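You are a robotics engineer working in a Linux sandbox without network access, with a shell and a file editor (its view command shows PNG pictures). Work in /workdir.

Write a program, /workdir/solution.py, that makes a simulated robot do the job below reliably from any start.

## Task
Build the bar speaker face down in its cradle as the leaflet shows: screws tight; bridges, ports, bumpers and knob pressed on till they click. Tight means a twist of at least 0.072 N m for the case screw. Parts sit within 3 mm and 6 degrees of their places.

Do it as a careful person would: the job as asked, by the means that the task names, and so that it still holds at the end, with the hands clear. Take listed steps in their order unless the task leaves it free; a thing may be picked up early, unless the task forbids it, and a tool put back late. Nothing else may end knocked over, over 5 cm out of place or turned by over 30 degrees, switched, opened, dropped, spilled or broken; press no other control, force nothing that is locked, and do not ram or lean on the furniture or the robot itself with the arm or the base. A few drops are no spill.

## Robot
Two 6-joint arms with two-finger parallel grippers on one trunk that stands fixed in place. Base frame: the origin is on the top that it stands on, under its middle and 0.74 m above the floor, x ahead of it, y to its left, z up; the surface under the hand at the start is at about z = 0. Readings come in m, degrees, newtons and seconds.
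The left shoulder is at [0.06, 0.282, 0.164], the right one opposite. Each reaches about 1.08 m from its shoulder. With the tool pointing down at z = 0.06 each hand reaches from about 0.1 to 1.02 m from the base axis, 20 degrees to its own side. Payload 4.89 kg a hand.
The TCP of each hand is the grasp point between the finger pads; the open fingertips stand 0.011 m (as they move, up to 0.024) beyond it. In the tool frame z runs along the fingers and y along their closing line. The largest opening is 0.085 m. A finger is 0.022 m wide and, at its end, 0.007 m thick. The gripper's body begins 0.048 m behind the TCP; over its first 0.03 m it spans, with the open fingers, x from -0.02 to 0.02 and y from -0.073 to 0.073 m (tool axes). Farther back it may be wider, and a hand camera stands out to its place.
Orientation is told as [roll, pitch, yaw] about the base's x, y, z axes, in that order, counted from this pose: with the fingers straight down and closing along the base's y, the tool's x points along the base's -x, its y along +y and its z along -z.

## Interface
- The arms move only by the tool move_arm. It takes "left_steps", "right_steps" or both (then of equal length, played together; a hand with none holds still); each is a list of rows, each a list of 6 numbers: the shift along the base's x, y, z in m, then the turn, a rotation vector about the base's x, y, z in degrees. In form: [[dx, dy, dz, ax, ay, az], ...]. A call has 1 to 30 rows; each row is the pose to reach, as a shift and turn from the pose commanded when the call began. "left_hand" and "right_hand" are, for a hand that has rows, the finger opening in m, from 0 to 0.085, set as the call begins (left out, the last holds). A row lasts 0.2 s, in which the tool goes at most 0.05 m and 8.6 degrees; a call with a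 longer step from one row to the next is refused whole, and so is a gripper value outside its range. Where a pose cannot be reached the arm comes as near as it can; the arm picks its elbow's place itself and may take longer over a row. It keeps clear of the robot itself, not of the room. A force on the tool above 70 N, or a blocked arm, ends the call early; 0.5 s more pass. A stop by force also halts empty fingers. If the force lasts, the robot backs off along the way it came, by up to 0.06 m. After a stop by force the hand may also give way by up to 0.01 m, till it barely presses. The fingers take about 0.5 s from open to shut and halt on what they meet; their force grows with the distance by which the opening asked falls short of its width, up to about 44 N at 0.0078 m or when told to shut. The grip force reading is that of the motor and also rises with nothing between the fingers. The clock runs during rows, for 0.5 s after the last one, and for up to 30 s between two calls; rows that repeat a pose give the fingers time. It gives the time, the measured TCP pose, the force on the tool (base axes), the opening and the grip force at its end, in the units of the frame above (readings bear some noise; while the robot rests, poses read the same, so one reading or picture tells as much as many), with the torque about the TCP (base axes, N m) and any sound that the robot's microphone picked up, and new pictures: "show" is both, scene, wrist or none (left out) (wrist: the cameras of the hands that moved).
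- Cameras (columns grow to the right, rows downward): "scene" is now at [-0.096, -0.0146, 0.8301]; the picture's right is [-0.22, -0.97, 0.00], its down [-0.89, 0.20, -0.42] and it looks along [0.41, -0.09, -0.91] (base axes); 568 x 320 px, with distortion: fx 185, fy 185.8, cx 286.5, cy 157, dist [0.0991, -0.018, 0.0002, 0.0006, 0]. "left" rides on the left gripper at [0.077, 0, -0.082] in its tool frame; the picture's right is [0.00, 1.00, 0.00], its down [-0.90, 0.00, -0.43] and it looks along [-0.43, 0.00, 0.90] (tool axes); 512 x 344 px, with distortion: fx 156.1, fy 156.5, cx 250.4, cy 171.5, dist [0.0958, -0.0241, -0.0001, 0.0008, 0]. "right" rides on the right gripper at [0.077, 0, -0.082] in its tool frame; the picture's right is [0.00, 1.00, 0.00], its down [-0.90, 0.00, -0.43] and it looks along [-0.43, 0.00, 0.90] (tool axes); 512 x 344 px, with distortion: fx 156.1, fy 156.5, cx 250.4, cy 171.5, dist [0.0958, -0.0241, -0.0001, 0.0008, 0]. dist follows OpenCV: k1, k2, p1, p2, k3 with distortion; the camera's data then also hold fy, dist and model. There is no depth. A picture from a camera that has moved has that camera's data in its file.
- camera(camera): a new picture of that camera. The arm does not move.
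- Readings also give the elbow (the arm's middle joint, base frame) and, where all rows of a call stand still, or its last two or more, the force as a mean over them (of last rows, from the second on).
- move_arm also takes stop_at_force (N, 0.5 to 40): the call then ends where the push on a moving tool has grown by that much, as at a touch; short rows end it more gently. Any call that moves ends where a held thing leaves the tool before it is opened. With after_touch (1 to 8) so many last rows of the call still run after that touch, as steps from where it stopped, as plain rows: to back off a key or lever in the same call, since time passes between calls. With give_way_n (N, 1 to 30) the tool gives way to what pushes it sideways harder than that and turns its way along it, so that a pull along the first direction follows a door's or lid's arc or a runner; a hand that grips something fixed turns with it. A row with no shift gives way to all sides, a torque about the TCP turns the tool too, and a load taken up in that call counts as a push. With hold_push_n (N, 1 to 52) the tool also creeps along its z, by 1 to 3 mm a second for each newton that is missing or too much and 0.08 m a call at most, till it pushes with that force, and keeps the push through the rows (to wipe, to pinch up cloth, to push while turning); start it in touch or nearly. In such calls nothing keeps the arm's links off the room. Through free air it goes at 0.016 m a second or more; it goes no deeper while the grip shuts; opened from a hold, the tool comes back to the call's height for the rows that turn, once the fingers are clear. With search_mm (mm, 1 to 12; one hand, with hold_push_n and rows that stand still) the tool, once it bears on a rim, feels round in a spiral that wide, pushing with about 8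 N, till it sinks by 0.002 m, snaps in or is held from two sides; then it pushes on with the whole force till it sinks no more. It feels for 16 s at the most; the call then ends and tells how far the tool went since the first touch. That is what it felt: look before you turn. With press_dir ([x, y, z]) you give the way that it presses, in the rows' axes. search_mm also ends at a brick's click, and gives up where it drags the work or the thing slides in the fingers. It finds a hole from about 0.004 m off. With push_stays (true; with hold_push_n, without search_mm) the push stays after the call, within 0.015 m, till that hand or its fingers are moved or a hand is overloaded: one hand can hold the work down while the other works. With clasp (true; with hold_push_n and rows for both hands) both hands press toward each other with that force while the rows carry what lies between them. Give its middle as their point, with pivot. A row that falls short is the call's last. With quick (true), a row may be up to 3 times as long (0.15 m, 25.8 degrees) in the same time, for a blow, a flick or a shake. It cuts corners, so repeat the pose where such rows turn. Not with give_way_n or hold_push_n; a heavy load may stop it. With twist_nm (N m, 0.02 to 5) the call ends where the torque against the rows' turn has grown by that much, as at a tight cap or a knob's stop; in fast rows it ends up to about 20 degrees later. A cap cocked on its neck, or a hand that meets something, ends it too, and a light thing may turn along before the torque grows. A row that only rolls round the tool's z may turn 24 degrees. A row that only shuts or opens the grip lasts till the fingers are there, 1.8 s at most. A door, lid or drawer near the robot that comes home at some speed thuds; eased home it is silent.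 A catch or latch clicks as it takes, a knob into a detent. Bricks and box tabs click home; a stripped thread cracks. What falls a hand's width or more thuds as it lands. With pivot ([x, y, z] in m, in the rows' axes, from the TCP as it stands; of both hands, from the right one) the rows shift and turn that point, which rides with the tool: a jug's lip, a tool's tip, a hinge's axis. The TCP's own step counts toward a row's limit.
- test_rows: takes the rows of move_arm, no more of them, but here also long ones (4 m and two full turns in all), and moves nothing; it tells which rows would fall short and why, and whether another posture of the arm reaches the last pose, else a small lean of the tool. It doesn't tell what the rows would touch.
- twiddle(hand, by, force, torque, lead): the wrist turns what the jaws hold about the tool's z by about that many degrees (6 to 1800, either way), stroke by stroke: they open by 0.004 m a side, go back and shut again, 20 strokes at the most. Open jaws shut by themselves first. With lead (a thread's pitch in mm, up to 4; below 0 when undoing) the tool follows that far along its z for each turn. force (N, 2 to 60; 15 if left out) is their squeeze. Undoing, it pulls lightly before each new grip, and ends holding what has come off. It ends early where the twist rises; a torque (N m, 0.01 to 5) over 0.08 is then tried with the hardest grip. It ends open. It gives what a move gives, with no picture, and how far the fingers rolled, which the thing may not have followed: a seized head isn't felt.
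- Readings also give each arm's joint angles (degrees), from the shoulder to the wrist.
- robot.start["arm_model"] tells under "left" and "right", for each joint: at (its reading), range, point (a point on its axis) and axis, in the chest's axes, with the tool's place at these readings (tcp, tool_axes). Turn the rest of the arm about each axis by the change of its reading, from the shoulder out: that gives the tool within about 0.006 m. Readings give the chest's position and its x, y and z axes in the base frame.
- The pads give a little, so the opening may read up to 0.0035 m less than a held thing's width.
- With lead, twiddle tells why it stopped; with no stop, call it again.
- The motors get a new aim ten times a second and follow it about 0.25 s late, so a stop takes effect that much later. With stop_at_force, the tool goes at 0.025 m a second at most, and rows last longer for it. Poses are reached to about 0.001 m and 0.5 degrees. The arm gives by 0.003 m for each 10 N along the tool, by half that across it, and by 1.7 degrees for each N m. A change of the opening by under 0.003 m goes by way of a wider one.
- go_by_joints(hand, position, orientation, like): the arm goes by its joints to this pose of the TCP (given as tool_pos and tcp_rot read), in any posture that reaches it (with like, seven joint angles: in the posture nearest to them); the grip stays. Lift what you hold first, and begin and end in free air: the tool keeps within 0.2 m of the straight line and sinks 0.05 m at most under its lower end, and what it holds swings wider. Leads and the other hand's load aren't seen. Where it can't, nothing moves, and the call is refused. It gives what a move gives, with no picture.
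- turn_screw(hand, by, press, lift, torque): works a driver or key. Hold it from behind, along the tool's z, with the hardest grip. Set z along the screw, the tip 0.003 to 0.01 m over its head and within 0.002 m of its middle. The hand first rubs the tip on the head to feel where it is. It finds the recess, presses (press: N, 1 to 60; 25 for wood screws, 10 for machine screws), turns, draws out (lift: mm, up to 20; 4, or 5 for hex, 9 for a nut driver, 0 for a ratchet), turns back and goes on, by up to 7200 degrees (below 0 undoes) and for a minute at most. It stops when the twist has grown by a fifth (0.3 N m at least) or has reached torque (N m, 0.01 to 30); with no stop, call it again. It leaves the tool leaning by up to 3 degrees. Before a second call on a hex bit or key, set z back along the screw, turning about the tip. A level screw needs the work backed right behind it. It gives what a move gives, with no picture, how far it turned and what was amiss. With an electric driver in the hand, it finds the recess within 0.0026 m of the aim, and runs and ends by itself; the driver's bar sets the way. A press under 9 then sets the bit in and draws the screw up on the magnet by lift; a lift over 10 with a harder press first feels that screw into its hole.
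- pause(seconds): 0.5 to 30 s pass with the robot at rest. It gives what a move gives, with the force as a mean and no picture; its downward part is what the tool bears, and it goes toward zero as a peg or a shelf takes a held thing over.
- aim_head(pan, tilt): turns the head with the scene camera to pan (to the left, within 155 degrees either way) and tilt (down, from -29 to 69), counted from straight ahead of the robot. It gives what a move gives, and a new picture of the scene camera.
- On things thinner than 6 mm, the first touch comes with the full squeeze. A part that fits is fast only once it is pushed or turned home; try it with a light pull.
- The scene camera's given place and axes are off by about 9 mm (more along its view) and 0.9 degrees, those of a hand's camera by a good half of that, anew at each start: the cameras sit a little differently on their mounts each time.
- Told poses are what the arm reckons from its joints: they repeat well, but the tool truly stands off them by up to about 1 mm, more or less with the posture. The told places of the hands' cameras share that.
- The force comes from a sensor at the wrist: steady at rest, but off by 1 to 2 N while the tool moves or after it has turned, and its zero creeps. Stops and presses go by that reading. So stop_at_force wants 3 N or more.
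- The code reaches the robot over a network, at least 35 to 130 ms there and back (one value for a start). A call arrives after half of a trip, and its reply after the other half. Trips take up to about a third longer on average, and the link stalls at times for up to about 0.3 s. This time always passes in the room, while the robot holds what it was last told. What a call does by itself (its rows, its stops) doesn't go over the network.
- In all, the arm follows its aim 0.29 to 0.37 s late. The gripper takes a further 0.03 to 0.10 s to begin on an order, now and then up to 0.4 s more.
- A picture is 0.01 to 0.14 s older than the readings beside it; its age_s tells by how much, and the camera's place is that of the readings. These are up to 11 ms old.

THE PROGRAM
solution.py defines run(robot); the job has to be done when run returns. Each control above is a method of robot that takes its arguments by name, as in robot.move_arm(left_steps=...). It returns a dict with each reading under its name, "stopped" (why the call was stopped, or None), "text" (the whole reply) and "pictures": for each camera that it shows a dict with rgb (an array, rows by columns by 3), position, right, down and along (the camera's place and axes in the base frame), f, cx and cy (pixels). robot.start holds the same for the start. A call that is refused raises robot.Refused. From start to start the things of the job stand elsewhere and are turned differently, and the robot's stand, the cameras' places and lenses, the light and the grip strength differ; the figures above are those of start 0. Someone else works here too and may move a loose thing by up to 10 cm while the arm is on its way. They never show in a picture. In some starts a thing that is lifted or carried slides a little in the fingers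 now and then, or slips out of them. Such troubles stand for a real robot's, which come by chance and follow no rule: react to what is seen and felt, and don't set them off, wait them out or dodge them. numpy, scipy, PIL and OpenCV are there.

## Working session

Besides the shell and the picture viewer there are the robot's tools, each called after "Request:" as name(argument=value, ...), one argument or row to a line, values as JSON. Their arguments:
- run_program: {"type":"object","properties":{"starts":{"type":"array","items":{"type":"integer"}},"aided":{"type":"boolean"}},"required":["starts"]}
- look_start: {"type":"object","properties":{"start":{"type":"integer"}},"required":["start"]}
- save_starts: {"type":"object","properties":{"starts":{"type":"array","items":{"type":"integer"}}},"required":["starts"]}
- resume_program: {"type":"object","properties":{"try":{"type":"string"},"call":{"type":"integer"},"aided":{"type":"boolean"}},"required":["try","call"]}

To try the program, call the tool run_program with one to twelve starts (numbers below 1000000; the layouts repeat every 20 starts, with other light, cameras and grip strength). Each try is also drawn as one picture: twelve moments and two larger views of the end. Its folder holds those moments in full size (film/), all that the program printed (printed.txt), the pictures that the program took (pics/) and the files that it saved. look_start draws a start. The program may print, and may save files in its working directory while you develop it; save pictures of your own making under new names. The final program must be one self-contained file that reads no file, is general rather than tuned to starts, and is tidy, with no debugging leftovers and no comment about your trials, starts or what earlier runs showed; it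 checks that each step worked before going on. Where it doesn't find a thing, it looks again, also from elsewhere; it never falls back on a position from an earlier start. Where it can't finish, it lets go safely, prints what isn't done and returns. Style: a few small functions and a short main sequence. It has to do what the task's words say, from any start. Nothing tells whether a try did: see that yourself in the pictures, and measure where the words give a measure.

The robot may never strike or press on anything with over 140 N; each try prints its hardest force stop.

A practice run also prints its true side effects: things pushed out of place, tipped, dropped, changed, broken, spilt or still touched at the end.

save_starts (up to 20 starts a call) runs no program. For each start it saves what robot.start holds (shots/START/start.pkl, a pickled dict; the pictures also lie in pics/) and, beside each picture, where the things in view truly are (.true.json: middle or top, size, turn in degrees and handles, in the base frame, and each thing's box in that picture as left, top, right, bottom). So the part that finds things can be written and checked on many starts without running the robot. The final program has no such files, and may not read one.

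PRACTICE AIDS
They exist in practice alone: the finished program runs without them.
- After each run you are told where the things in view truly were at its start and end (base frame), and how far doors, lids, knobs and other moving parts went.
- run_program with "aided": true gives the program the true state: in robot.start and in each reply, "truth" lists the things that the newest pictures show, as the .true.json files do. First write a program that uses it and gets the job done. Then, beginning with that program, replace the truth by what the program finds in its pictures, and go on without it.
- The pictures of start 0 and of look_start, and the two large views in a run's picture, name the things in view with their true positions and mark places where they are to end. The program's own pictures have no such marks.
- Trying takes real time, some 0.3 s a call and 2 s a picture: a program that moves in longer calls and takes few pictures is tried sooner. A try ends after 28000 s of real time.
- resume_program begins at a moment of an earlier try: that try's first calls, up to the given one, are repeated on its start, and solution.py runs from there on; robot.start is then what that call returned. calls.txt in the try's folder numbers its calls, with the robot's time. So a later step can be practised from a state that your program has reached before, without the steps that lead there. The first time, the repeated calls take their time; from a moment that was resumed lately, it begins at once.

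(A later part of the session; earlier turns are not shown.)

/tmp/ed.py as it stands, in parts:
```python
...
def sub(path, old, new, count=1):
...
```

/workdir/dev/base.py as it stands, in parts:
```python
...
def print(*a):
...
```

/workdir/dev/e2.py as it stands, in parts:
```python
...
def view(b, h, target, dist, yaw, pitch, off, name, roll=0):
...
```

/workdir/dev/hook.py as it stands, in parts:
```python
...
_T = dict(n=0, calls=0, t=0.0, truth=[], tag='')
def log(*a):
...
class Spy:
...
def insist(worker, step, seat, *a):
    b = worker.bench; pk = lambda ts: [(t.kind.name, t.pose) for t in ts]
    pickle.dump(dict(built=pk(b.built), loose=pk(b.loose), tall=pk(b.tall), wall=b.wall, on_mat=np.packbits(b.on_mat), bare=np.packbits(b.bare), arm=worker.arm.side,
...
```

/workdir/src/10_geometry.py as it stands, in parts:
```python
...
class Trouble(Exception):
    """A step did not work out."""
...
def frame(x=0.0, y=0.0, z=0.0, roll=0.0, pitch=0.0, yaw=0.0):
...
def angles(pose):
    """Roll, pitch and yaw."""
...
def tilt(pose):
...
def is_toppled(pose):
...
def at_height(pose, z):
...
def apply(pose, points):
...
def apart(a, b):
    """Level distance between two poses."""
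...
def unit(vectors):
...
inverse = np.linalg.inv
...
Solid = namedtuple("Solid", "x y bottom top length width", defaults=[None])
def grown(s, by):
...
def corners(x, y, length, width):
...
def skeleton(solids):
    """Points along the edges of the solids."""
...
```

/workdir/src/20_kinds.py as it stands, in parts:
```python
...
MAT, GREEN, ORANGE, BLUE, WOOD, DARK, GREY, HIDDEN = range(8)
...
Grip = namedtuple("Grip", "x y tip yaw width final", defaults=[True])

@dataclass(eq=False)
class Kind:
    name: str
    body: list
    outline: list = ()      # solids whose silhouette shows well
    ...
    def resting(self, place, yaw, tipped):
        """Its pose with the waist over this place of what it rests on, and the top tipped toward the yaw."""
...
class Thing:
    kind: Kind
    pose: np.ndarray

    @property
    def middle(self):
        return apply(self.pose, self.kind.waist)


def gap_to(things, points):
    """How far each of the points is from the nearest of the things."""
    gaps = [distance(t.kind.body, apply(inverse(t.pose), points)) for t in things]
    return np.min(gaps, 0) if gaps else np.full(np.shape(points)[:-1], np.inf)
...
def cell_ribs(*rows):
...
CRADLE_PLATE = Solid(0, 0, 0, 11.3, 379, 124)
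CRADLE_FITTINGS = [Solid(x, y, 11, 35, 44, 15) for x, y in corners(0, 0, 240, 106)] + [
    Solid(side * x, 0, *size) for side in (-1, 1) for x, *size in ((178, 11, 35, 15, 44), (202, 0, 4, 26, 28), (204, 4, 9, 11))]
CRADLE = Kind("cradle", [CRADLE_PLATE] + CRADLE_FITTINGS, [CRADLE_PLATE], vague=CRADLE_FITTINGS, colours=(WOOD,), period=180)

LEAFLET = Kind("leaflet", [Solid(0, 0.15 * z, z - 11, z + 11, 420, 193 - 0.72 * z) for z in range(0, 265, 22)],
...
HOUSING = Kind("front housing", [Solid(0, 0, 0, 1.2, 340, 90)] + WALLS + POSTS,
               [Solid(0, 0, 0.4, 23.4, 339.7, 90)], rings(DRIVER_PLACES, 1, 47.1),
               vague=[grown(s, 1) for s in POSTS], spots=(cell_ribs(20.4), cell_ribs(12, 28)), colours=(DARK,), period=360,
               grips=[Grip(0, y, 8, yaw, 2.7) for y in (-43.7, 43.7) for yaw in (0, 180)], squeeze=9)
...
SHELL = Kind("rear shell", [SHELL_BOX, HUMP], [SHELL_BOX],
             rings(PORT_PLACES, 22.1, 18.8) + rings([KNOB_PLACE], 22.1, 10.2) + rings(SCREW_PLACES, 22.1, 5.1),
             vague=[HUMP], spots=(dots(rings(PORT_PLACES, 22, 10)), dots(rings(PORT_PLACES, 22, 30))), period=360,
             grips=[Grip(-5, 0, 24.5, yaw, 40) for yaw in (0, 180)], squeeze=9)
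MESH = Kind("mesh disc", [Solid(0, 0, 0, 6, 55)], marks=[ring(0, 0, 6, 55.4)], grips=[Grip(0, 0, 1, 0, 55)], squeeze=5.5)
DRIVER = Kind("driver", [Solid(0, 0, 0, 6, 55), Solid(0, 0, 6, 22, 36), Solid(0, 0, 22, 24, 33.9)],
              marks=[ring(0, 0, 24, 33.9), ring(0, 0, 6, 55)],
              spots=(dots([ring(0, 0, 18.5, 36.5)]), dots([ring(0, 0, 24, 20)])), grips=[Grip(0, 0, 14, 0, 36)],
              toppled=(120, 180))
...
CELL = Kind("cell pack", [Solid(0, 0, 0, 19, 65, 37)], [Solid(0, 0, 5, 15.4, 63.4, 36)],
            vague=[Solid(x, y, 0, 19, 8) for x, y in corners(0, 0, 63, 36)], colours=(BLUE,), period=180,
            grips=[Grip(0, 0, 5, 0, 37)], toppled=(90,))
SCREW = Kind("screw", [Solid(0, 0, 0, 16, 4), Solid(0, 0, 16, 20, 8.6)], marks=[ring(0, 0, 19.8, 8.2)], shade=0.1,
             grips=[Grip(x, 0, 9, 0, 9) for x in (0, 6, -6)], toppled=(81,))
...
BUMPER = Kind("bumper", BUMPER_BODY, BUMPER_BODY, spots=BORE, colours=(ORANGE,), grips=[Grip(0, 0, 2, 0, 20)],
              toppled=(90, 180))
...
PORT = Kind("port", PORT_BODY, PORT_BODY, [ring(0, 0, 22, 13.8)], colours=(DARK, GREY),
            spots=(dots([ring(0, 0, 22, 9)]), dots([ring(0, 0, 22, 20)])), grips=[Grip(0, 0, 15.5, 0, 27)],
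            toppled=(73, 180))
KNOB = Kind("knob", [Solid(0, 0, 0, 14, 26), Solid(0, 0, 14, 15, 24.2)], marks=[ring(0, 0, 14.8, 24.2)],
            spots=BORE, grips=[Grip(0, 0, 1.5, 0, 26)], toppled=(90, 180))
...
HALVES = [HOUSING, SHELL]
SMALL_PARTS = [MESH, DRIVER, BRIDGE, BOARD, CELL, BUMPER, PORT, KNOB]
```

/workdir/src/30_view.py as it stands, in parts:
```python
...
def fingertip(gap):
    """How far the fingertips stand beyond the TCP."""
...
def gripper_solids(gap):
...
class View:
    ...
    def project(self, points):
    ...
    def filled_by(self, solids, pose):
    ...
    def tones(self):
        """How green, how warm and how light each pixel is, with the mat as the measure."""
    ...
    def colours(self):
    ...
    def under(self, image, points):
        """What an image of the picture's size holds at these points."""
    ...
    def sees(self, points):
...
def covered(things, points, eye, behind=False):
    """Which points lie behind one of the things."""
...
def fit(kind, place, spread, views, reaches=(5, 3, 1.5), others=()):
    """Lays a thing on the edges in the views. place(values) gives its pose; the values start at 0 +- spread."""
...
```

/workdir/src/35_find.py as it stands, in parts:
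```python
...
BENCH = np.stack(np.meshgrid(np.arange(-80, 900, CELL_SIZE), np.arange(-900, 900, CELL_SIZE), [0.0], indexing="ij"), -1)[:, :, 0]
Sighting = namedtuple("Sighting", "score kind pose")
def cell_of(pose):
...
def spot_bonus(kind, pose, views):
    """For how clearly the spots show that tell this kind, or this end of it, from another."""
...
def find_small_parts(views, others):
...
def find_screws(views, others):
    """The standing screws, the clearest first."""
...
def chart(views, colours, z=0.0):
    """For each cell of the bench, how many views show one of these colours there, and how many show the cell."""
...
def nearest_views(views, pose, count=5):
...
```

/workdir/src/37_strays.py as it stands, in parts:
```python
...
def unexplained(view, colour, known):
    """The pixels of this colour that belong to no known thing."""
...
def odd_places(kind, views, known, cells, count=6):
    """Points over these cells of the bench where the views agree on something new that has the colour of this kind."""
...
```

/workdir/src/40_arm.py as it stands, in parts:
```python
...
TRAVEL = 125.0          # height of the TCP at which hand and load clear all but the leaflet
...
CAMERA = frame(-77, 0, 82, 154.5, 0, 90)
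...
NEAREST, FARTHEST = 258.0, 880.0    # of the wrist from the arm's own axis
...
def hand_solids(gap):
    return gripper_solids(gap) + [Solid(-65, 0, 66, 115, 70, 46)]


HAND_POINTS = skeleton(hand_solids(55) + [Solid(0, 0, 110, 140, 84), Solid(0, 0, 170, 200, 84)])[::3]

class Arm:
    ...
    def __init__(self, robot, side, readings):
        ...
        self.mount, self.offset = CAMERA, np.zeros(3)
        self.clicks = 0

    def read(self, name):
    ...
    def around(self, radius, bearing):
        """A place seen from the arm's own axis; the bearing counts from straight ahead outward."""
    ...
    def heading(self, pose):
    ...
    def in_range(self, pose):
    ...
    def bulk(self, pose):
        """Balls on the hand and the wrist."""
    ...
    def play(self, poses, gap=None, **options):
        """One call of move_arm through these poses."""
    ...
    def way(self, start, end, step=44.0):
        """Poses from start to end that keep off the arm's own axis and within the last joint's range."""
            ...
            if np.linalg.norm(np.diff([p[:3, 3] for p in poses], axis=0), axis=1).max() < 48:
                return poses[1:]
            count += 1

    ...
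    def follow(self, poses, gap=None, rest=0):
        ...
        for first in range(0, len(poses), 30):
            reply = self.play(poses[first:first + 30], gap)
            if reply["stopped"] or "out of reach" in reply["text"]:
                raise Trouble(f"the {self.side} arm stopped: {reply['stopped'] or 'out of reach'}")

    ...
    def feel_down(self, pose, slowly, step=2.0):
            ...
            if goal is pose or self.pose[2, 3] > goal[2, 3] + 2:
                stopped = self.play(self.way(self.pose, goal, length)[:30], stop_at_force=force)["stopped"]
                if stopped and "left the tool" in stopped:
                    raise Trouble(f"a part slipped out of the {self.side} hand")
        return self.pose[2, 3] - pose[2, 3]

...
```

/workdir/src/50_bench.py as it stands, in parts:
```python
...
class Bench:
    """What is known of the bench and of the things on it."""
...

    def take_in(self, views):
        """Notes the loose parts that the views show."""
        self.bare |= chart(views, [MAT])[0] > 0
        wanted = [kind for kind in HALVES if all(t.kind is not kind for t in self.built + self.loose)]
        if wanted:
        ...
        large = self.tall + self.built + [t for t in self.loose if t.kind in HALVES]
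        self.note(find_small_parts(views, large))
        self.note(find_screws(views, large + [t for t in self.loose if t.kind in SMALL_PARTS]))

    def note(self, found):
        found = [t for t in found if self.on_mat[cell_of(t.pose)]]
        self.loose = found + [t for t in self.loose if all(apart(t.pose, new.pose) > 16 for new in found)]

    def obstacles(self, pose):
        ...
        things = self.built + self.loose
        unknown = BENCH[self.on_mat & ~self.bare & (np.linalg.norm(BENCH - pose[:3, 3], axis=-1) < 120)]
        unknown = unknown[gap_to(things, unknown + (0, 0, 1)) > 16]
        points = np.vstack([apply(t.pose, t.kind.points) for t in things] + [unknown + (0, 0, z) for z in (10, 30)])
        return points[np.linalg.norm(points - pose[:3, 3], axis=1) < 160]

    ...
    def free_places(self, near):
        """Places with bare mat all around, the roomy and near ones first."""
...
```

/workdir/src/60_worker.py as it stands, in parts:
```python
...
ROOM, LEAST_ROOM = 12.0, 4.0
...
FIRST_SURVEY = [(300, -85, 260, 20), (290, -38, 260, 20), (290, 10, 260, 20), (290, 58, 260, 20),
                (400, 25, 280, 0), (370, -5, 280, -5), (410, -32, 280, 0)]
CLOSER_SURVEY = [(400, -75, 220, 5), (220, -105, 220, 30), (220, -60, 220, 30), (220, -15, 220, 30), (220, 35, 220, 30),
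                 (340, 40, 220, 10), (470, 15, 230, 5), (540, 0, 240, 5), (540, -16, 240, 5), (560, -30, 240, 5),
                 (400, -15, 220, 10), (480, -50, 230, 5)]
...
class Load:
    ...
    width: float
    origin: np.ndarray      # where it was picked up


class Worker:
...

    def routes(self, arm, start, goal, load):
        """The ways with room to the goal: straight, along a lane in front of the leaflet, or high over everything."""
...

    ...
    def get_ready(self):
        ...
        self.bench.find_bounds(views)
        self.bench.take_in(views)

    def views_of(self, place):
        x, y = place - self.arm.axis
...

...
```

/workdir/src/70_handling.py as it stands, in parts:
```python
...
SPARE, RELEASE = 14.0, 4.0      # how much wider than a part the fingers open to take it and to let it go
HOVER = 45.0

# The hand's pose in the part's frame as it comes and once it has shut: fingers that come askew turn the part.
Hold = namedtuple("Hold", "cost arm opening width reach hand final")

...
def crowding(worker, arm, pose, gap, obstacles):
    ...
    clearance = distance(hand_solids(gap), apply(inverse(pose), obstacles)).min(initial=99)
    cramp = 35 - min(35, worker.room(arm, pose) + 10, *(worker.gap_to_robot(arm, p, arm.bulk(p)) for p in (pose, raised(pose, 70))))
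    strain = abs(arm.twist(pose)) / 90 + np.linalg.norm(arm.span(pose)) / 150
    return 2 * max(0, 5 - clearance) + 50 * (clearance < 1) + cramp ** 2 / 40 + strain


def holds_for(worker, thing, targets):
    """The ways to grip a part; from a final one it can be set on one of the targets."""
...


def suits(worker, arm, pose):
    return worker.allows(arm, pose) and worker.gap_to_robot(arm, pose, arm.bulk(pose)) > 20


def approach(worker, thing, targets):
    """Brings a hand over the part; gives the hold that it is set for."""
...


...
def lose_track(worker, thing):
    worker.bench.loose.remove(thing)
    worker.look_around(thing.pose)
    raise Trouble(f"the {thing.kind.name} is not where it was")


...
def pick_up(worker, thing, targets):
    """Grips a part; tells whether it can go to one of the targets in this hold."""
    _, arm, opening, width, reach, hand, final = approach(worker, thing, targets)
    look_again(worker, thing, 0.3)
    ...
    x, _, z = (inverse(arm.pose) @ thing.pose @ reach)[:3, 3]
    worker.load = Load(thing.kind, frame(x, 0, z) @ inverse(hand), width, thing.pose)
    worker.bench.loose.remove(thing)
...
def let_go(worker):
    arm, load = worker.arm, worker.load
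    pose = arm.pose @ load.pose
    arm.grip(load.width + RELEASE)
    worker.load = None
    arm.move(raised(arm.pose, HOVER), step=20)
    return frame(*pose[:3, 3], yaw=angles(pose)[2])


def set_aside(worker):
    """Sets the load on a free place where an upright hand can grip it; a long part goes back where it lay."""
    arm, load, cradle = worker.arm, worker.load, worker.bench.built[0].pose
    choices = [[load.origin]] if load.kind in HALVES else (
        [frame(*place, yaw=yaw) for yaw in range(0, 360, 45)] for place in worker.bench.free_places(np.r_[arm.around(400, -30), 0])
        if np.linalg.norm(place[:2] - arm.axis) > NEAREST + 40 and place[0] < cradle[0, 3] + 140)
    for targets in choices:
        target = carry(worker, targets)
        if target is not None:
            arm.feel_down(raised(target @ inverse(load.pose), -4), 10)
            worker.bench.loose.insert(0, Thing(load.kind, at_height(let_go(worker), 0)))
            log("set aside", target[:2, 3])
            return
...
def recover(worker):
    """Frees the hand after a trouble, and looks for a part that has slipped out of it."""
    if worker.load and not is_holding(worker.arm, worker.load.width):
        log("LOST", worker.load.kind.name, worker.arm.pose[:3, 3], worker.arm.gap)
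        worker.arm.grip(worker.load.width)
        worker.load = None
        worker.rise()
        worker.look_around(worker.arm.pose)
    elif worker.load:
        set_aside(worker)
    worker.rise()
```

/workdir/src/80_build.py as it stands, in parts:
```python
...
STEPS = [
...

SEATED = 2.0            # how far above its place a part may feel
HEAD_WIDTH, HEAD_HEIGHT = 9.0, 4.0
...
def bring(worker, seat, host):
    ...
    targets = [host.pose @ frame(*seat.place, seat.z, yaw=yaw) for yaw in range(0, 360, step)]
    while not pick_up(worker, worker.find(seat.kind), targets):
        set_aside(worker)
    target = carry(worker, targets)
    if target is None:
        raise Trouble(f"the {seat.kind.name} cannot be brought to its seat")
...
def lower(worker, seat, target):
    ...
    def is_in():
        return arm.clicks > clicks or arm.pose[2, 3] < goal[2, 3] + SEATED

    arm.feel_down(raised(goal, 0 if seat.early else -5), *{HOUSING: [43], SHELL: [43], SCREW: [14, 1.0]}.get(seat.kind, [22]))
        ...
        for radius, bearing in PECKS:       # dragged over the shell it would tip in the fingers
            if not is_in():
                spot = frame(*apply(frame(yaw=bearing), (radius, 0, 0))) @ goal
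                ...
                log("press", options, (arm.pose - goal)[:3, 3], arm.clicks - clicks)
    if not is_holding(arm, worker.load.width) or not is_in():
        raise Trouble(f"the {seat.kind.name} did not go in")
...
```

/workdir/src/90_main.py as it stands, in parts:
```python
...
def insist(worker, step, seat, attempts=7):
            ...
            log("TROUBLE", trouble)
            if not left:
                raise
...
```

```bash
cd /workdir/tools && cat > st3.py <<'E'
from st import *
ims=[]
for name,kind,b,vs,t,st in itertools.chain(extra(),cases(sys.argv[1])):
    if t is None or len(sys.argv)>2 and not re.search(sys.argv[2],name+kind.name): continue
    c=np.array(t['centre'])*1000; known=b.built+b.loose+b.tall; t0=time.time()
    cells=b.on_mat&(b.bare|(gap_to(b.built+b.loose,BENCH+(0,0,1))<16))
    ps=list(odd_places(kind,vs,known,cells,12))
    for v in nearest_views(vs,frame(*c),2):
        im=v.rgb.copy(); m=unexplained(v,kind.colours[0],known); im[m]=im[m]*0.5+(128,0,128); im=np.ascontiguousarray(im.astype(np.uint8))
        for i,p in enumerate(ps): cv2.circle(im,tuple(v.project(p).astype(int)),4,(255,255,0),1)
        cv2.circle(im,tuple(v.project(c).astype(int)),12,(255,0,0),1)
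        ims.append(im[::-1,::-1])
mont(ims,2,'a',scale=1.4)
E
python st3.py '026*' '110:147|112:465'
```

```text
(no output)
```

View /workdir/v/a.png

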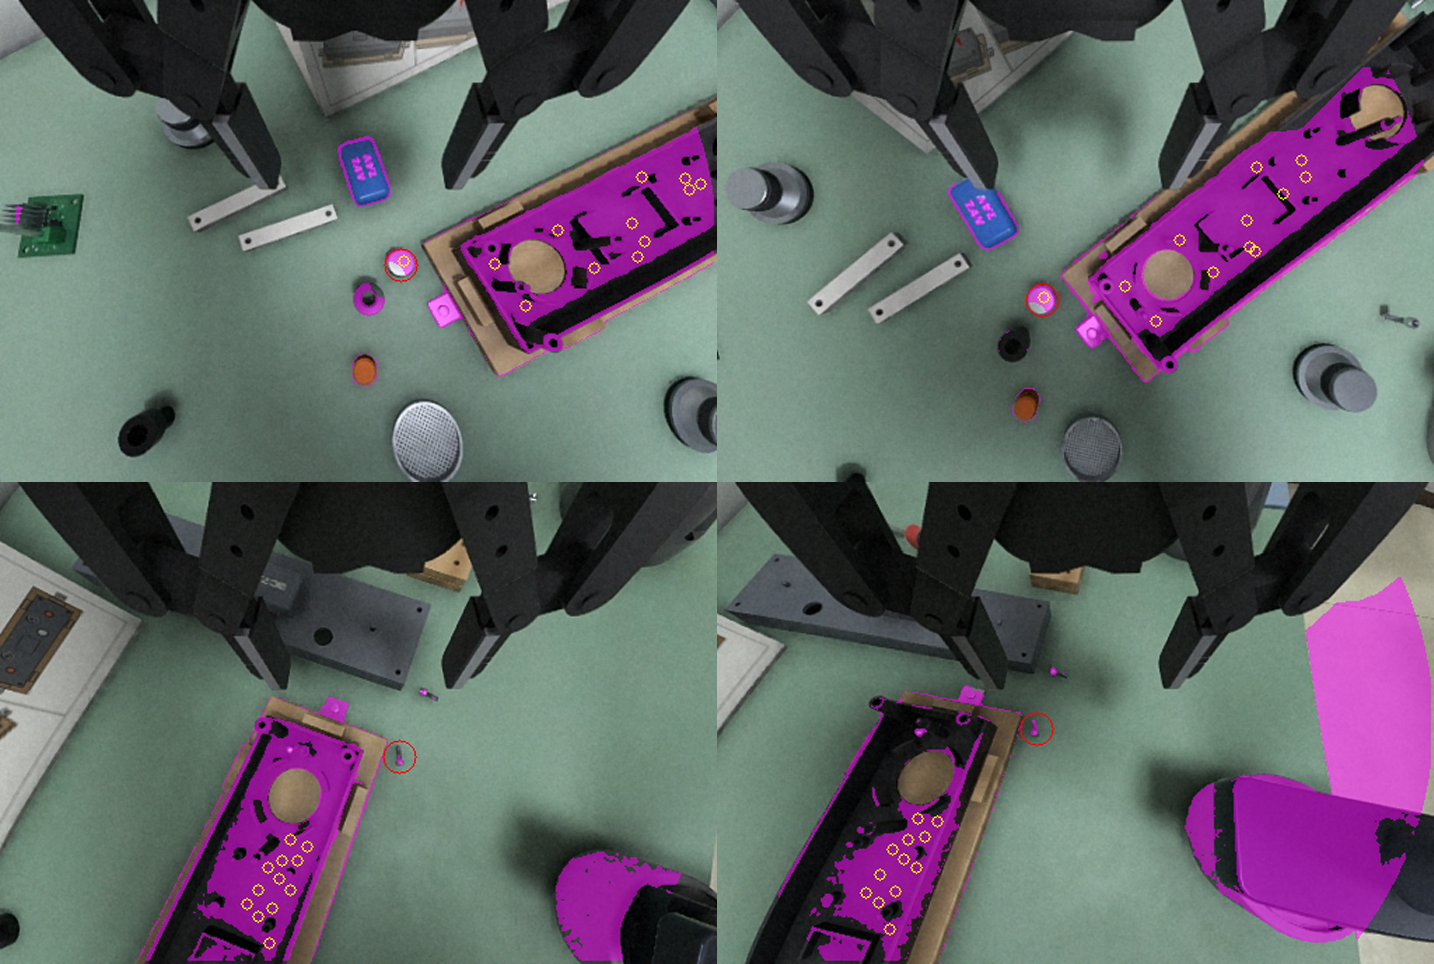

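```bash
cd /workdir/tools && cat > li.py <<'E'
from st import *
# light of halves' grey pixels
for d in sorted(glob.glob('/workdir/runs/02[56]_*')):
    f=sorted(glob.glob(d+'/state_*.pk'),key=lambda f:int(f.split('_')[-1][:-3]))
    out=[]
    for kind,k in ((HOUSING,1),(SHELL,10)):
        fs=[x for x in f if pickle.load(open(x,'rb'))['step']==k]
        if not fs: continue
        s=pickle.load(open(fs[0],'rb')); n=int(fs[0].split('_')[-1][:-3]); pose=dict(s['built'])[kind.name]
        r=[]
        for vf in sorted(glob.glob(d+'/v*.pkl')):
            if n<int(vf[-8:-4])<n+22:
                v=load(vf); m=v.filled_by(kind.body[:1],pose)&np.isin(v.colours,(GREY,DARK))
                if m.sum()>500: r.append(np.percentile(v.tones[2][m],[50,90,98]))
        out.append(np.max(r,0) if r else None)
    print(d[-3:],*out)
E
python li.py; python - <<'E'
import json,glob
seen={}
for f in sorted(glob.glob('/workdir/shots/*/pics/*.true.json'))+sorted(glob.glob('/workdir/shots/*/*.true.json')):
    s=f.split('/')[3]; d=json.load(open(f)); d=d if isinstance(d,list) else d.get('things',d)
    for t in d:
        if 'centre' in t: seen.setdefault(''.join(c for c in t['name'] if not c.isdigit()).strip(),{}).setdefault((round(t['centre'][2],3),t.get('tilt')),set()).add(s)
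for k,v in seen.items(): print(k,{a:(sorted(b) if len(b)<4 else len(b)) for a,b in v.items()} if len(v)<6 else len(v))
E
```

```text
100 [0.31 0.63 0.69] [0.83 0.89 0.9 ]
101 [0.31 0.63 0.68] [0.41 0.53 0.67]
103 [0.54 0.79 0.88]
104 [0.45 0.6  0.73]
106 [0.34 0.61 0.77] [1.15 1.23 1.26]
107 [0.32 0.61 0.69] [0.56 0.71 0.77]
108 None None
109 [0.36 0.51 0.55] [0.96 1.06 1.09]
104
110
111
112
front housing {(0.022, 0): 20}
steel mesh disc {(0.003, 0): 20}
bar driver {(0.012, 0): 20}
blue cell pack {(0.01, 0): 20}
sound board {(0.024, 0): 20}
rear shell {(0.019, 0): 20}
driver bridge {(0.004, 0): 20}
bass port {(0.011, 0): 20}
rubber bumper {(0.006, 0): 20}
ribbed knob {(0.008, 0): 11}
leaflet {(0.133, 0): 10}
case screw {(0.01, 0): 16}
cross screwdriver {(0.015, 0): ['2', '3']}
```

```bash
cd /workdir && cat > src/37_strays.py <<'E'
# ---------------------------------------------------------------- finding a part that has gone astray

def votes_for(kind, view, known):
    """For each pixel 1 where something new has the colour of this kind, 0 where a known thing has it, else -2."""
    alike, light = view.colours == kind.colours[0], view.tones[2]
    new = alike.copy()
    for thing in known:
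        filled = view.filled_by([grown(s, 2) for s in thing.kind.body], thing.pose) & view.clear
        if thing.kind in HALVES and kind.colours[0] == GREY and filled.any():
            filled &= light < 1.2 * np.percentile(light[filled], 85)
        elif thing.kind is CRADLE:
            filled = view.filled_by([grown(s, 2) for s in CRADLE_TABS], thing.pose)
        if kind.colours[0] in thing.kind.colours:
            new &= ~filled
    return np.where(alike, cv2.morphologyEx(np.uint8(new), cv2.MORPH_OPEN, cv2.getStructuringElement(cv2.MORPH_CROSS, (3, 3))), -2.0)


def odd_places(kind, views, known, cells, count):
    """Points over these cells of the bench where the views agree on something new that has the colour of this kind."""
    if len(views) < 2:
        return
    points = np.concatenate([BENCH[cells] + (0, 0, z) for z in range(3, 76, 3)])
    votes = np.array([view.under(votes_for(kind, view, known), points) for view in views])
    points, votes = points[np.sum(votes > 0, 0) > 1], votes[:, np.sum(votes > 0, 0) > 1]
    weight = np.sum(votes * [view.sees(points) & ~covered(known, points, view.eye) for view in views], 0)
    left = (weight > 0) & (gap_to(known, points) > 1)
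    for _ in range(count):
        points, weight = points[left], weight[left]
        if not len(points):
            return
        groups = cKDTree(points).query_ball_point(points[::len(points) // 500 + 1], 0.6 * kind.size)
        group = max(groups, key=lambda group: weight[group].sum())
        place = np.average(points[group], 0, weight[group])
        yield place
        left = np.linalg.norm((points - place)[:, :2], axis=1) > max(16, 0.7 * kind.size)


def sightings_at(place, kind, views, known):
    """How well a part fits here in each way that it may lie, on the mat or on something else."""
    near = [t for t in known if gap_to([t], place) < kind.size + 30]
    propped = gap_to(near, place) < kind.size / 2 + 15
    for tipped in (0, *kind.toppled):
        for yaw in range(0, 360 if tipped % 180 else kind.period or 1, 30):
            pose = kind.resting((0, 0, 0), yaw, tipped)
            x, y, z = place - apply(pose, kind.points.mean(0))
            starts = [(0, [6, 6, 0.01, 0.01, 0.01, 20])] + [(z, [6, 6, 6, kind.size / 5, kind.size / 5, 20])] * bool(propped)
            for height, spread in starts:
                found = fit(kind, lambda v: frame(x, y, height) @ frame(*v) @ pose, spread, views, (7, 4, 2.5, 1.5), near)
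                yield Sighting(found.support + spot_bonus(kind, found.pose, views) - 0.1 * (height != 0), kind, found.pose)


E
cat > tools/p.py <<'E'
from ed import sub
sub('20_kinds.py','''CRADLE_FITTINGS = [Solid(x, y, 11, 35, 44, 15) for x, y in corners(0, 0, 240, 106)] + [
    Solid(side * x, 0, *size) for side in (-1, 1) for x, *size in ((178, 11, 35, 15, 44), (202, 0, 4, 26, 28), (204, 4, 9, 11))]
CRADLE = Kind("cradle", [CRADLE_PLATE] + CRADLE_FITTINGS, [CRADLE_PLATE], vague=CRADLE_FITTINGS, colours=(WOOD,), period=180)
''','''CRADLE_STOPS = [Solid(x, y, 11, 35, 44, 15) for x, y in corners(0, 0, 240, 106)] + [Solid(x, 0, 11, 35, 15, 44) for x in (-178, 178)]
CRADLE_TABS = [s for side in (-1, 1) for s in (Solid(202 * side, 0, 0, 4, 26, 28), Solid(204 * side, 0, 4, 9, 11))]
CRADLE = Kind("cradle", [CRADLE_PLATE] + CRADLE_STOPS + CRADLE_TABS, [CRADLE_PLATE], vague=CRADLE_STOPS + CRADLE_TABS, period=180)
''')
sub('20_kinds.py','cell_ribs(12, 28)), colours=(DARK,), period','cell_ribs(12, 28)), colours=(DARK, GREY), period')
sub('20_kinds.py','''    kind: Kind
    pose: np.ndarray

    @property''','''    kind: Kind
    pose: np.ndarray
    sure: bool = True       # not so a part that has turned up somewhere new and was only seen from afar

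    @property''')
sub('50_bench.py','''    def take_in(self, views):
        """Notes the loose parts that the views show."""
        self.bare |= chart(views, [MAT])[0] > 0
''','''    @property
    def known(self):
        return self.tall + self.built + [t for t in self.loose if t.sure]

    def take_in(self, views, sure=False):
        """Notes the loose parts that the views show."""
        self.bare |= chart(views, [MAT])[0] > 0
''')
sub('50_bench.py','''        self.note(find_small_parts(views, large))
        self.note(find_screws(views, large + [t for t in self.loose if t.kind in SMALL_PARTS]))

    def note(self, found):
        found = [t for t in found if self.on_mat[cell_of(t.pose)]]
        self.loose = found + [t for t in self.loose if all(apart(t.pose, new.pose) > 16 for new in found)]
''','''        self.note(find_small_parts(views, large), sure)
        self.note(find_screws(views, large + [t for t in self.loose if t.kind in SMALL_PARTS]), sure)

    def note(self, found, sure):
        for new in found:
            old = [t for t in self.loose if apart(t.pose, new.pose) < 16]
            if self.on_mat[cell_of(new.pose)] and not any(t.sure and (t.kind is new.kind or tilt(t.pose) > 1) for t in old):
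                self.loose = [t for t in self.loose if t not in old] + [Thing(new.kind, new.pose, sure)]

    def leads(self, kind, views):
        """Places where a part of this kind may have got to."""
        glimpsed = [t.middle for t in self.loose if t.kind is kind and not t.sure]
        yield from glimpsed
        cells = self.on_mat & (self.bare | (gap_to(self.built + self.loose, BENCH + (0, 0, 1)) < 16))
        for place in odd_places(kind, views, self.known, cells, 4):
            if all(np.linalg.norm(place - other) > 20 for other in glimpsed):
                yield place

    def identify(self, kind, place, views):
        """Notes how a new part of this kind lies, if close views of the place show one; tells whether they do."""
        cells, known = np.linalg.norm((BENCH - place)[..., :2], axis=-1) < kind.size / 2 + 20, self.known
        self.loose = [t for t in self.loose if t.sure or t.kind is not kind or np.linalg.norm(t.middle - place) > 1]
        score, _, pose = max((s for spot in [place, *odd_places(kind, views, known, cells, 1)]
                              for s in sightings_at(spot, kind, views, known)), key=lambda s: s.score)
        thing = Thing(kind, pose)
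        log("identify", kind.name, place.round(), len(views), "score %.2f" % score, thing.middle.round(1), "tilt %.0f" % tilt(pose))
        if score < 0.6 or gap_to(known, thing.middle) < 0:
            return False
        self.loose = [thing] + [t for t in self.loose if t.sure or gap_to([thing], t.middle) > 14]
        return True
''')
sub('50_bench.py','''(np.linalg.norm(BENCH - pose[:3, 3], axis=-1) < 120)]''','''(np.linalg.norm(BENCH - pose[:3, 3], axis=-1) < 140)]''')
sub('50_bench.py','''axis=1) < 160]''','''axis=1) < 200]''')
sub('40_arm.py','''    return gripper_solids(gap) + [Solid(-65, 0, 66, 115, 70, 46)]


HAND_POINTS = skeleton(hand_solids(55) + [Solid(0, 0, 110, 140, 84), Solid(0, 0, 170, 200, 84)])[::3]''','''    return gripper_solids(gap) + [Solid(-65, 0, 66, 115, 70, 46), Solid(0, 0, 110, 140, 84), Solid(0, 0, 140, 200, 84)]


HAND_POINTS = skeleton(hand_solids(55))[::3]''')
sub('40_arm.py','''                stopped = self.play(self.way(self.pose, goal, length)[:30], stop_at_force=force)["stopped"]
                if stopped and "left the tool" in stopped:
                    raise Trouble(f"a part slipped out of the {self.side} hand")
''','''                self.play(self.way(self.pose, goal, length)[:30], stop_at_force=force)
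''')
sub('40_arm.py','''        self.clicks = 0
''','''        self.clicks = self.knocks = 0
''')
sub('40_arm.py','''            reply = self.play(poses[first:first + 30], gap)
''','''            reply = self.play(poses[first:first + 30], gap)
            self.knocks += bool(reply["stopped"]) and "left the tool" not in reply["stopped"]
''')
sub('60_worker.py','''        self.bench.take_in(views)

    def views_of''','''        self.bench.take_in(views, sure=True)

    def views_of''')
s=open('/workdir/src/60_worker.py').read()
s=s[:s.index('    def views_of')]+'''    def stations(self, arm, place, height, pitches):
        """Poses of the hand from which its camera sees the place, one for each side that has room."""
        for bearing in range(0, 360, 45):
            for pitch, twist in itertools.product(pitches, (0, 45, -45, 90, -90, 135, -135)):
                pose = frame(0, 0, height, 0, pitch, arm.heading(frame(*place)) + twist)
                x, y, z = (pose @ CAMERA)[:3, 3] - place
                pose = frame(*apply(frame(-x, -y, yaw=bearing), (z / 2, 0, 0))) @ pose
                right, down, depth = apply(inverse(pose @ CAMERA), place)
                if abs(right) < 0.8 * depth and -0.7 * depth < down < 0.05 * depth and self.suits(arm, pose, ROOM):
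                    yield pose
                    break

    def views_of(self, place, way):
        choices = [(arm, list(self.stations(arm, place, *way))) for arm in self.arms]
        arm, poses = max(choices, key=lambda choice: min(len(choice[1]), 5) + 1.5 * (choice[0] is self.arm))
        self.use(arm)
        return self.look_from(poses[::1 + len(poses) // 6])

    def look_for(self, kind, views):
        """Takes in the views and looks closely at what may be a new part of this kind; tells whether there is one."""
        before = len(self.bench.known)
        if views:
            self.bench.take_in(views)
        if kind in HALVES:
            return len(self.bench.known) > before
        return any(self.bench.identify(kind, place, self.views_of(place, CLOSELY)) for place in self.bench.leads(kind, views))

    def look_around(self, kind, *places):
        """Looks for a part that has gone, around one place after the other."""
        return any(self.look_for(kind, self.views_of(place * (1, 1, 0), WIDELY)) for place in places)

    def find(self, kind):
        """A loose part of this kind; looks over the bench again if none is known."""
        arms = sorted(self.arms, key=lambda arm: arm is not self.arm)
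        surveys = [([], self.arm), *itertools.product((CLOSER_SURVEY, FIRST_SURVEY), arms)]
        while not (things := [t for t in self.bench.loose if t.kind is kind and t.sure]):
            if not surveys:
                raise Trouble(f"no {kind.name} was found")
            stations, arm = surveys.pop(0)
            log("survey for", kind.name, arm.side, len(stations))
            self.use(arm)
            self.look_for(kind, self.survey(stations))
        return things[0]


'''
open('/workdir/src/60_worker.py','w').write(s)
sub('60_worker.py','''    def routes(self''','''    def suits(self, arm, pose, room=LEAST_ROOM):
        return arm.in_range(pose) and self.room(arm, pose) > room and self.gap_to_robot(arm, pose, arm.bulk(pose)) > 20

    def routes(self''')
sub('60_worker.py','''

@dataclass
class Load:''','''
# The height of the TCP and the pitches of the hand, the best first, for looking at one place.
WIDELY, CLOSELY = (145, (25, 0, -25, 45)), (100, (-25, 0, 25, 45))


@dataclass
class Load:''')
sub('60_worker.py','''    origin: np.ndarray      # where it was picked up
''','''    origin: np.ndarray      # where it was picked up
    rest: float             # the tilt at which it can be set down
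''')
sub('70_handling.py','''def suits(worker, arm, pose):
    return worker.allows(arm, pose) and worker.gap_to_robot(arm, pose, arm.bulk(pose)) > 20


''','')
sub('80_build.py','suits(worker, arm, pose)','worker.suits(arm, pose)')
sub('70_handling.py','''HOVER = 45.0
''','''HOVER = 45.0
FULL_LEAN, ROLL = 60, 81        # a hand that grips with this lean can right a toppled part by so much
''')
sub('70_handling.py','"cost arm opening width reach hand final")','"cost arm opening width reach hand rest final")')
s=open('/workdir/src/70_handling.py').read()
s=s[:s.index('def holds_for')]+'''def hands_on(thing):
    """Each grip and lean, with the hand's pose in the part's frame and the tilt at which the part can be set down."""
    kind = thing.kind
    if not is_toppled(thing.pose):
        for grip, lean in itertools.product(kind.grips, [0] if kind in HALVES else [0, 20, 32, 45, -18]):
            yield grip, lean, hand_on(grip, lean), 0
        return
    tipped = min(kind.toppled, key=lambda t: abs(t - tilt(thing.pose)))
    lying = Thing(kind, kind.resting((0, 0, 0), 0, tipped))
    height = lying.middle[2]
    depth = min(height - 0.6, 12)
    for yaw, lean in [(0, FULL_LEAN), *itertools.product((0, 180), (0, 20, 32, 45))]:
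        rolls = lean == FULL_LEAN
        grip = Grip(rolls * (depth / np.tan(np.radians(FULL_LEAN)) - 4.5), 0, height - depth, yaw, kind.size)
        yield grip, lean, inverse(lying.pose) @ hand_on(grip, lean), max(0, tipped - rolls * ROLL)


def holds_for(worker, thing, targets):
    """The ways to grip a part; from a final one it can be set on one of the targets."""
    kind, obstacles, toppled = thing.kind, worker.bench.obstacles(thing.pose), is_toppled(thing.pose)
    turns = [0] if toppled and tilt(thing.pose) < 160 else range(0, 360, kind.period or 15)
    skews = [0, 22, -22, 45, -45] if kind.period == 180 and not toppled else [0]
    for arm, (grip, lean, hand, rest) in itertools.product(worker.arms, hands_on(thing)):
        final = grip.final and not rest and (lean == 0 or kind is SCREW) and any(worker.suits(arm, t @ hand) for t in targets)
        for turn, skew in itertools.product(turns, skews):
            reach = frame(yaw=turn + skew) @ hand
            opening = min(85, (grip.width + 22 * abs(np.sin(np.radians(skew)))) / np.cos(np.radians(skew)) + SPARE)
            if worker.allows(arm, thing.pose @ reach):
                cost = crowding(worker, arm, thing.pose @ reach, opening, obstacles) + (abs(lean) + abs(skew)) / 5
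                cost += 20 * (skew != 0 or not final) + 45 * (toppled and lean != FULL_LEAN) + abs(grip.x) * (kind is SCREW)
                yield Hold(cost, arm, opening, grip.width, reach, hand, rest, final and skew == 0)


'''+s[s.index('def approach'):]
open('/workdir/src/70_handling.py','w').write(s)
sub('70_handling.py','''    cramp = 35 - min(''','''    grounded = apply(pose, [(*corner, -fingertip(gap)) for corner in corners(0, 0, 22, gap + 14)])[:, 2].min() < 0
    cramp = 35 - min(''')
sub('70_handling.py','50 * (clearance < 1)','50 * (clearance < 1 or grounded)')
sub('70_handling.py','''    worker.look_around(thing.pose)
''','''    worker.look_around(thing.kind, thing.middle)
''')
sub('70_handling.py','''    _, arm, opening, width, reach, hand, final =''','''    _, arm, opening, width, reach, hand, rest, final =''')
sub('70_handling.py','''inverse(hand), width, thing.pose)''','''inverse(hand), width, thing.pose, rest)''')
sub('70_handling.py','''    return frame(*pose[:3, 3], yaw=angles(pose)[2])
''','''    return pose
''')
sub('70_handling.py','''    """Sets the load on a free place where an upright hand can grip it; a long part goes back where it lay."""
    arm, load, cradle = worker.arm, worker.load, worker.bench.built[0].pose
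    choices = [[load.origin]] if load.kind in HALVES else (
        [frame(*place, yaw=yaw) for yaw in range(0, 360, 45)] for place in worker.bench.free_places(np.r_[arm.around(400, -30), 0])
        if np.linalg.norm(place[:2] - arm.axis) > NEAREST + 40 and place[0] < cradle[0, 3] + 140)
    for targets in choices:
''','''    """Sets the load on a free place where it is easy to grip; a long part goes back where it lay."""
    arm, load = worker.arm, worker.load
    for targets in [[load.origin]] if load.kind in HALVES else free_targets(worker):
''')
sub('70_handling.py','''def set_aside(''','''def free_targets(worker):
    """For one free place after the other, the poses there that suit the load."""
    arm, load, bench = worker.arm, worker.load, worker.bench
    for place in bench.free_places(np.r_[arm.around(400, -30), 0]):
        if np.linalg.norm(place[:2] - arm.axis) > NEAREST + 40 and place[0] < bench.built[0].pose[0, 3] + 140:
            targets = [load.kind.resting(place, yaw, load.rest) for yaw in range(0, 360, 30)]
            if load.rest:
                hand, obstacles = next(hands_on(Thing(load.kind, targets[0])))[2], bench.obstacles(targets[0])
                targets = [t for t in targets if crowding(worker, arm, t @ hand, 85, obstacles) < 8]
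            if targets:
                yield targets


def set_aside(''')
sub('70_handling.py','''            worker.bench.loose.insert(0, Thing(load.kind, at_height(let_go(worker), 0)))
''','''            pose = frame(*(let_go(worker) - target)[:2, 3]) @ target
            worker.bench.loose.insert(0, Thing(load.kind, pose, sure=not is_toppled(load.origin)))
''')
sub('70_handling.py','''    if worker.load and not is_holding(worker.arm, worker.load.width):
        log("LOST", worker.load.kind.name, worker.arm.pose[:3, 3], worker.arm.gap)
        worker.arm.grip(worker.load.width)
        worker.load = None
        worker.rise()
        worker.look_around(worker.arm.pose)
    elif worker.load:
''','''    arm, load = worker.arm, worker.load
    if load and not is_holding(arm, load.width):
        log("LOST", load.kind.name, load.origin[:2, 3], arm.pose[:3, 3], arm.gap)
        arm.grip(load.width)
        worker.load = None
        worker.rise()
        here, back = arm.pose[:3, 3], (load.origin - arm.pose)[:3, 3]
        worker.look_around(load.kind, here + 60 * unit(back), here + 0.8 * back)
    elif load:
''')
sub('80_build.py','''    while not pick_up(worker, worker.find(seat.kind), targets):
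        set_aside(worker)
    target = carry(worker, targets)
''','''    target = None
    for _ in range(REGRIPS):
        if pick_up(worker, worker.find(seat.kind), targets):
            target = carry(worker, targets)
            break
        set_aside(worker)
''')
sub('80_build.py','''SEATED = 2.0 ''','''REGRIPS = 6
SEATED = 2.0 ''')
sub('80_build.py','''        return arm.clicks > clicks or arm.pose[2, 3] < goal[2, 3] + SEATED
''','''        return arm.clicks > clicks or arm.pose[2, 3] < goal[2, 3] + SEATED or not is_holding(arm, worker.load.width)
''')
sub('80_build.py','''    if not is_holding(arm, worker.load.width) or not is_in():''','''    if not is_in():''')
sub('90_main.py','''            if not left:''','''            if not left or worker.arm.knocks > 1:''')
E
cd tools && python p.py && cd .. && cat > dev/e21.py <<'E'

def run(robot):
    try:
        worker = Worker(Spy(robot)); worker.get_ready(); b = worker.bench
        insist(worker, install, STEPS[0])
        rng = np.random.default_rng(int(b.loose[0].pose[0, 3] * 1000))
        for kind in [KNOB, PORT, BUMPER, SCREW, DRIVER, CELL, PORT, BUMPER, SCREW, KNOB, MESH]:
            try:
                log('===== drop', kind.name)
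                b.loose.reverse(); thing = worker.find(kind); b.loose.reverse()
                pick_up(worker, thing, [])
                arm = worker.arm; worker.rise(); p = arm.pose
                for _ in range(20):
                    q = p[:2, 3] + rng.uniform(0, 0.4) * (b.built[0].pose[:2, 3] - p[:2, 3]) + rng.normal(0, 15, 2)
                    extra = rng.choice([40, 60]) if kind in (KNOB, BUMPER, DRIVER, CELL) else rng.choice([0, 25, 50]) if kind is PORT else 0
                    if worker.travel(frame(*q, TRAVEL, 0, min(60, angles(p)[1] + extra), angles(p)[2] if extra == 0 else arm.heading(p) + rng.uniform(-70, 70))): break
                arm.grip(worker.load.width + 6)
                recover(worker)
                for _ in range(5):
                    if any(t.kind is kind and not t.sure for t in b.loose[:1]): worker.look_for(kind, [])
                    thing = b.loose[0]
                    if thing.kind is not kind: log('NOT FOUND'); break
                    if not is_toppled(thing.pose): log('UPRIGHT', thing.middle); break
                    pick_up(worker, thing, []); set_aside(worker)
            except Trouble as t:
                log('TROUBLE', t)
                try: recover(worker)
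                except Trouble as t: log('TROUBLE2', t); worker.load = None; worker.arm.grip(80); worker.rise()
    except Exception: log('CRASH', traceback.format_exc())
E
cat >> dev/hook.py <<'E'
_identify = Bench.identify
def identify(b, kind, place, views):
    pk = lambda ts: [(t.kind.name, t.pose) for t in ts]
    pickle.dump(dict(known=pk(b.known), kind=kind.name, place=place, views=[v.name for v in views]), open('ident_%d.pk' % _T['calls'], 'wb'))
    near = [t for t in _T['truth'] if 'centre' in t and np.linalg.norm(np.array(t['centre']) * 1000 - place) < 30]
    if near: log('TRUE', [(t['name'], (np.array(t['centre']) * 1000).round(), t['tilt']) for t in near])
    return _identify(b, kind, place, views)
Bench.identify = identify
E
sed -i "s/pk = lambda ts: \[(t.kind.name, t.pose) for t in ts\]\$/pk = lambda ts: [(t.kind.name, t.pose) for t in ts if t.sure]/" dev/hook.py; ./build.sh dev/e21.py
```

```text
1671 solution.py
```

```bash
cd /workdir/tools && cat > t1.py <<'E'
from d import *
w=mock('025_start100')
for t in w.bench.loose:
    t0=time.time()
    print(t.kind.name,t.middle.round(),[(len(list(w.stations(a,t.middle,*CLOSELY))),len(list(w.stations(a,t.middle,*WIDELY)))) for a in w.arms],'%.1f'%(time.time()-t0),end=' ')
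    if t.kind.toppled:
        keep=t.pose
        for tp in t.kind.toppled:
            for yaw in (0,120,240)[:1 if tp==180 else 3]:
                t.pose=t.kind.resting(keep[:3,3],yaw,tp)
                hs=sorted(holds_for(w,t,[]),key=lambda h:h.cost)
                print('|',tp,yaw,*(('%.0f'%hs[0].cost,int(round(angles(t.pose@hs[0].reach)[1]))) if hs else ()),end=' ')
        t.pose=keep
    print()
E
python t1.py
```

```text
front housing [ 427. -100.    1.] [(8, 8), (8, 8)] 0.1 
rear shell [ 424. -383.   11.] [(8, 8), (6, 5)] 0.1 
driver [120.  16.   3.] [(6, 6), (6, 6)] 0.2 | 120 0 36 60 | 120 120 80 60 | 120 240 94 0 | 180 0 36 60 
port [161.  94.  18.] [(8, 8), (8, 8)] 0.1 | 73 0 68 0 | 73 120 41 60 | 73 240 68 0 | 180 0 37 60 
driver [210. 205.   3.] [(8, 8), (7, 7)] 0.1 | 120 0 35 60 | 120 120 67 0 | 120 240 60 60 | 180 0 34 60 
port [310. 166.  18.] [(8, 8), (8, 8)] 0.0 | 73 0 73 0 | 73 120 59 60 | 73 240 68 0 | 180 0 35 60 
bridge [583. 212.   4.] [(6, 7), (6, 6)] 0.1 
mesh disc [181. -80.   3.] [(8, 8), (8, 8)] 0.1 
bumper [505. 245.   8.] [(8, 8), (8, 8)] 0.1 | 90 0 68 0 | 90 120 35 60 | 90 240 40 60 | 180 0 35 60 
bumper [381. 138.   8.] [(8, 8), (8, 8)] 0.0 | 90 0 68 0 | 90 120 68 0 | 90 240 69 0 | 180 0 35 60 
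sound board [351. 448.   1.] [(4, 4), (8, 7)] 0.1 
cell pack [461. 121.  10.] [(8, 8), (8, 8)] 0.1 | 90 0 131 0 | 90 120 35 60 | 90 240 72 0 
knob [404. 339.   7.] [(8, 8), (8, 8)] 0.0 | 90 0 36 60 | 90 120 68 0 | 90 240 35 60 | 180 0 35 60 
bridge [288. 345.   4.] [(6, 6), (6, 6)] 0.1 
mesh disc [ 37. 235.   3.] [(7, 6), (6, 6)] 0.1 
screw [ 233. -309.   18.] [(6, 6), (6, 6)] 0.1 | 81 0 71 0 | 81 120 70 0 | 81 240 71 0 
screw [ 132. -191.   18.] [(7, 7), (8, 8)] 0.1 | 81 0 37 60 | 81 120 69 0 | 81 240 70 0 
screw [ 192. -299.   18.] [(7, 7), (6, 6)] 0.1 | 81 0 71 0 | 81 120 38 60 | 81 240 70 0 
screw [ 155. -583.   18.] [(6, 6), (0, 0)] 0.1 | 81 0 37 60 | 81 120 71 20 | 81 240 37 60 
```

Request:
run_program(
  starts=[113,115],
  aided=true,
)

```text
start 113: the program ran to its end; ended at 1289 s after 928 calls; force stops 0; side effects: none; picture: runs/027_start113/film.png
truly, at the start (base frame, m): front housing middle [0.44, -0.03, 0.022], turned -90.0 degrees; steel mesh disc middle [0.378, 0.229, 0.003], turned 87.0 degrees; bar driver middle [0.273, 0.226, 0.012], turned -125.0 degrees; steel mesh disc middle [0.23, 0.479, 0.003], turned 24.0 degrees; bar driver middle [0.128, 0.276, 0.012], turned -100.0 degrees; blue cell pack middle [0.41, 0.446, 0.01], turned -28.0 degrees; sound board middle [0.387, 0.343, 0.024], turned 158.0 degrees; rear shell middle [0.439, -0.326, 0.019], turned 4.0 degrees; driver bridge middle [0.456, 0.247, 0.004], turned -97.0 degrees; driver bridge middle [0.635, 0.357, 0.004], turned -155.0 degrees; case screw middle [0.352, -0.532, 0.01], turned 173.0 degrees; case screw middle [0.39, -0.247, 0.01], turned 47.0 degrees; bass port middle [0.065, 0.087, 0.011], turned -43.0 degrees; rubber bumper middle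 [0.576, 0.229, 0.006], turned -107.0 degrees; bass port middle [0.253, 0.371, 0.011], turned 173.0 degrees; rubber bumper middle [0.543, 0.297, 0.006], turned 124.0 degrees
truly, at the end (base frame, m): front housing middle [0.29, -0.03, 0.034], turned -90.0 degrees; steel mesh disc middle [0.378, 0.229, 0.003], turned 87.0 degrees; bar driver middle [0.273, 0.226, 0.012], turned -125.0 degrees; steel mesh disc middle [0.253, 0.374, 0.003], turned 21.0 degrees; bar driver middle [0.166, 0.273, 0.012], turned -144.0 degrees; blue cell pack middle [0.412, 0.349, 0.01], turned -55.0 degrees; sound board middle [0.335, 0.38, 0.024], turned -163.0 degrees; rear shell middle [0.439, -0.326, 0.019], turned 4.0 degrees; driver bridge middle [0.456, 0.247, 0.004], turned -97.0 degrees; driver bridge middle [0.635, 0.357, 0.004], turned -155.0 degrees; bass port middle [0.111, 0.059, 0.011], turned -38.0 degrees; rubber bumper middle [0.423, 0.132, 0.006], turned -87.0 degrees; bass port middle [0.324, 0.416, 0.011], turned 169.0 degrees; rubber bumper middle [0.523, 0.089, 0.012], turned 114.0 degrees; ribbed knob middle [0.458, 0.04, 0.008], turned -17.0 degrees; medium coil middle [0.28, -0.925, 0.011], turned -90.0 degrees

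start 115: the program ran to its end; ended at 928 s after 793 calls; force stops 0; side effects: none; picture: runs/027_start115/film.png
truly, at the start (base frame, m): front housing middle [0.447, -0.005, 0.022], turned -89.0 degrees; steel mesh disc middle [0.259, 0.235, 0.003], turned 89.0 degrees; bar driver middle [0.117, 0.304, 0.012], turned -123.0 degrees; steel mesh disc middle [0.22, 0.337, 0.003], turned -30.0 degrees; bar driver middle [0.502, 0.451, 0.012], turned -161.0 degrees; blue cell pack middle [0.333, 0.273, 0.01], turned 97.0 degrees; sound board middle [0.39, 0.46, 0.024], turned 120.0 degrees; rear shell middle [0.37, -0.32, 0.019], turned 0.0 degrees; driver bridge middle [0.176, 0.074, 0.004], turned -118.0 degrees; driver bridge middle [0.477, 0.234, 0.004], turned 172.0 degrees; case screw middle [0.376, -0.398, 0.01], turned 97.0 degrees; bass port middle [0.388, 0.215, 0.011], turned 7.0 degrees; rubber bumper middle [0.357, 0.378, 0.006], turned -45.0 degrees; bass port middle [0.3, 0.441, 0.011], turned -45.0 degrees; rubber bumper middle [0.426, 0.356, 0.006], turned 138.0 degrees; ribbed knob middle [0.191, 0.472, 0.008], turned -163.0 degrees
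truly, at the end (base frame, m): front housing middle [0.441, -0.013, 0.045], turned -92.0 degrees; steel mesh disc middle [0.259, 0.235, 0.003], turned 89.0 degrees; bar driver middle [0.117, 0.304, 0.012], turned -123.0 degrees; steel mesh disc middle [0.22, 0.337, 0.003], turned -30.0 degrees; bar driver middle [0.502, 0.451, 0.012], turned -161.0 degrees; blue cell pack middle [0.333, 0.273, 0.01], turned 97.0 degrees; sound board middle [0.39, 0.46, 0.024], turned 120.0 degrees; rear shell middle [0.37, -0.32, 0.019], turned 0.0 degrees; driver bridge middle [0.176, 0.074, 0.004], turned -118.0 degrees; driver bridge middle [0.477, 0.234, 0.004], turned 172.0 degrees; case screw middle [0.376, -0.398, 0.01], turned 97.0 degrees; case screw middle [0.187, -0.157, 0.01], turned -76.0 degrees; case screw middle [0.154, -0.154, 0.01], turned 66.0 degrees; bass port middle [0.388, 0.215, 0.011], turned 7.0 degrees; rubber bumper middle [0.357, 0.378, 0.006], turned -45.0 degrees; bass port middle [0.3, 0.441, 0.011], turned -45.0 degrees
```

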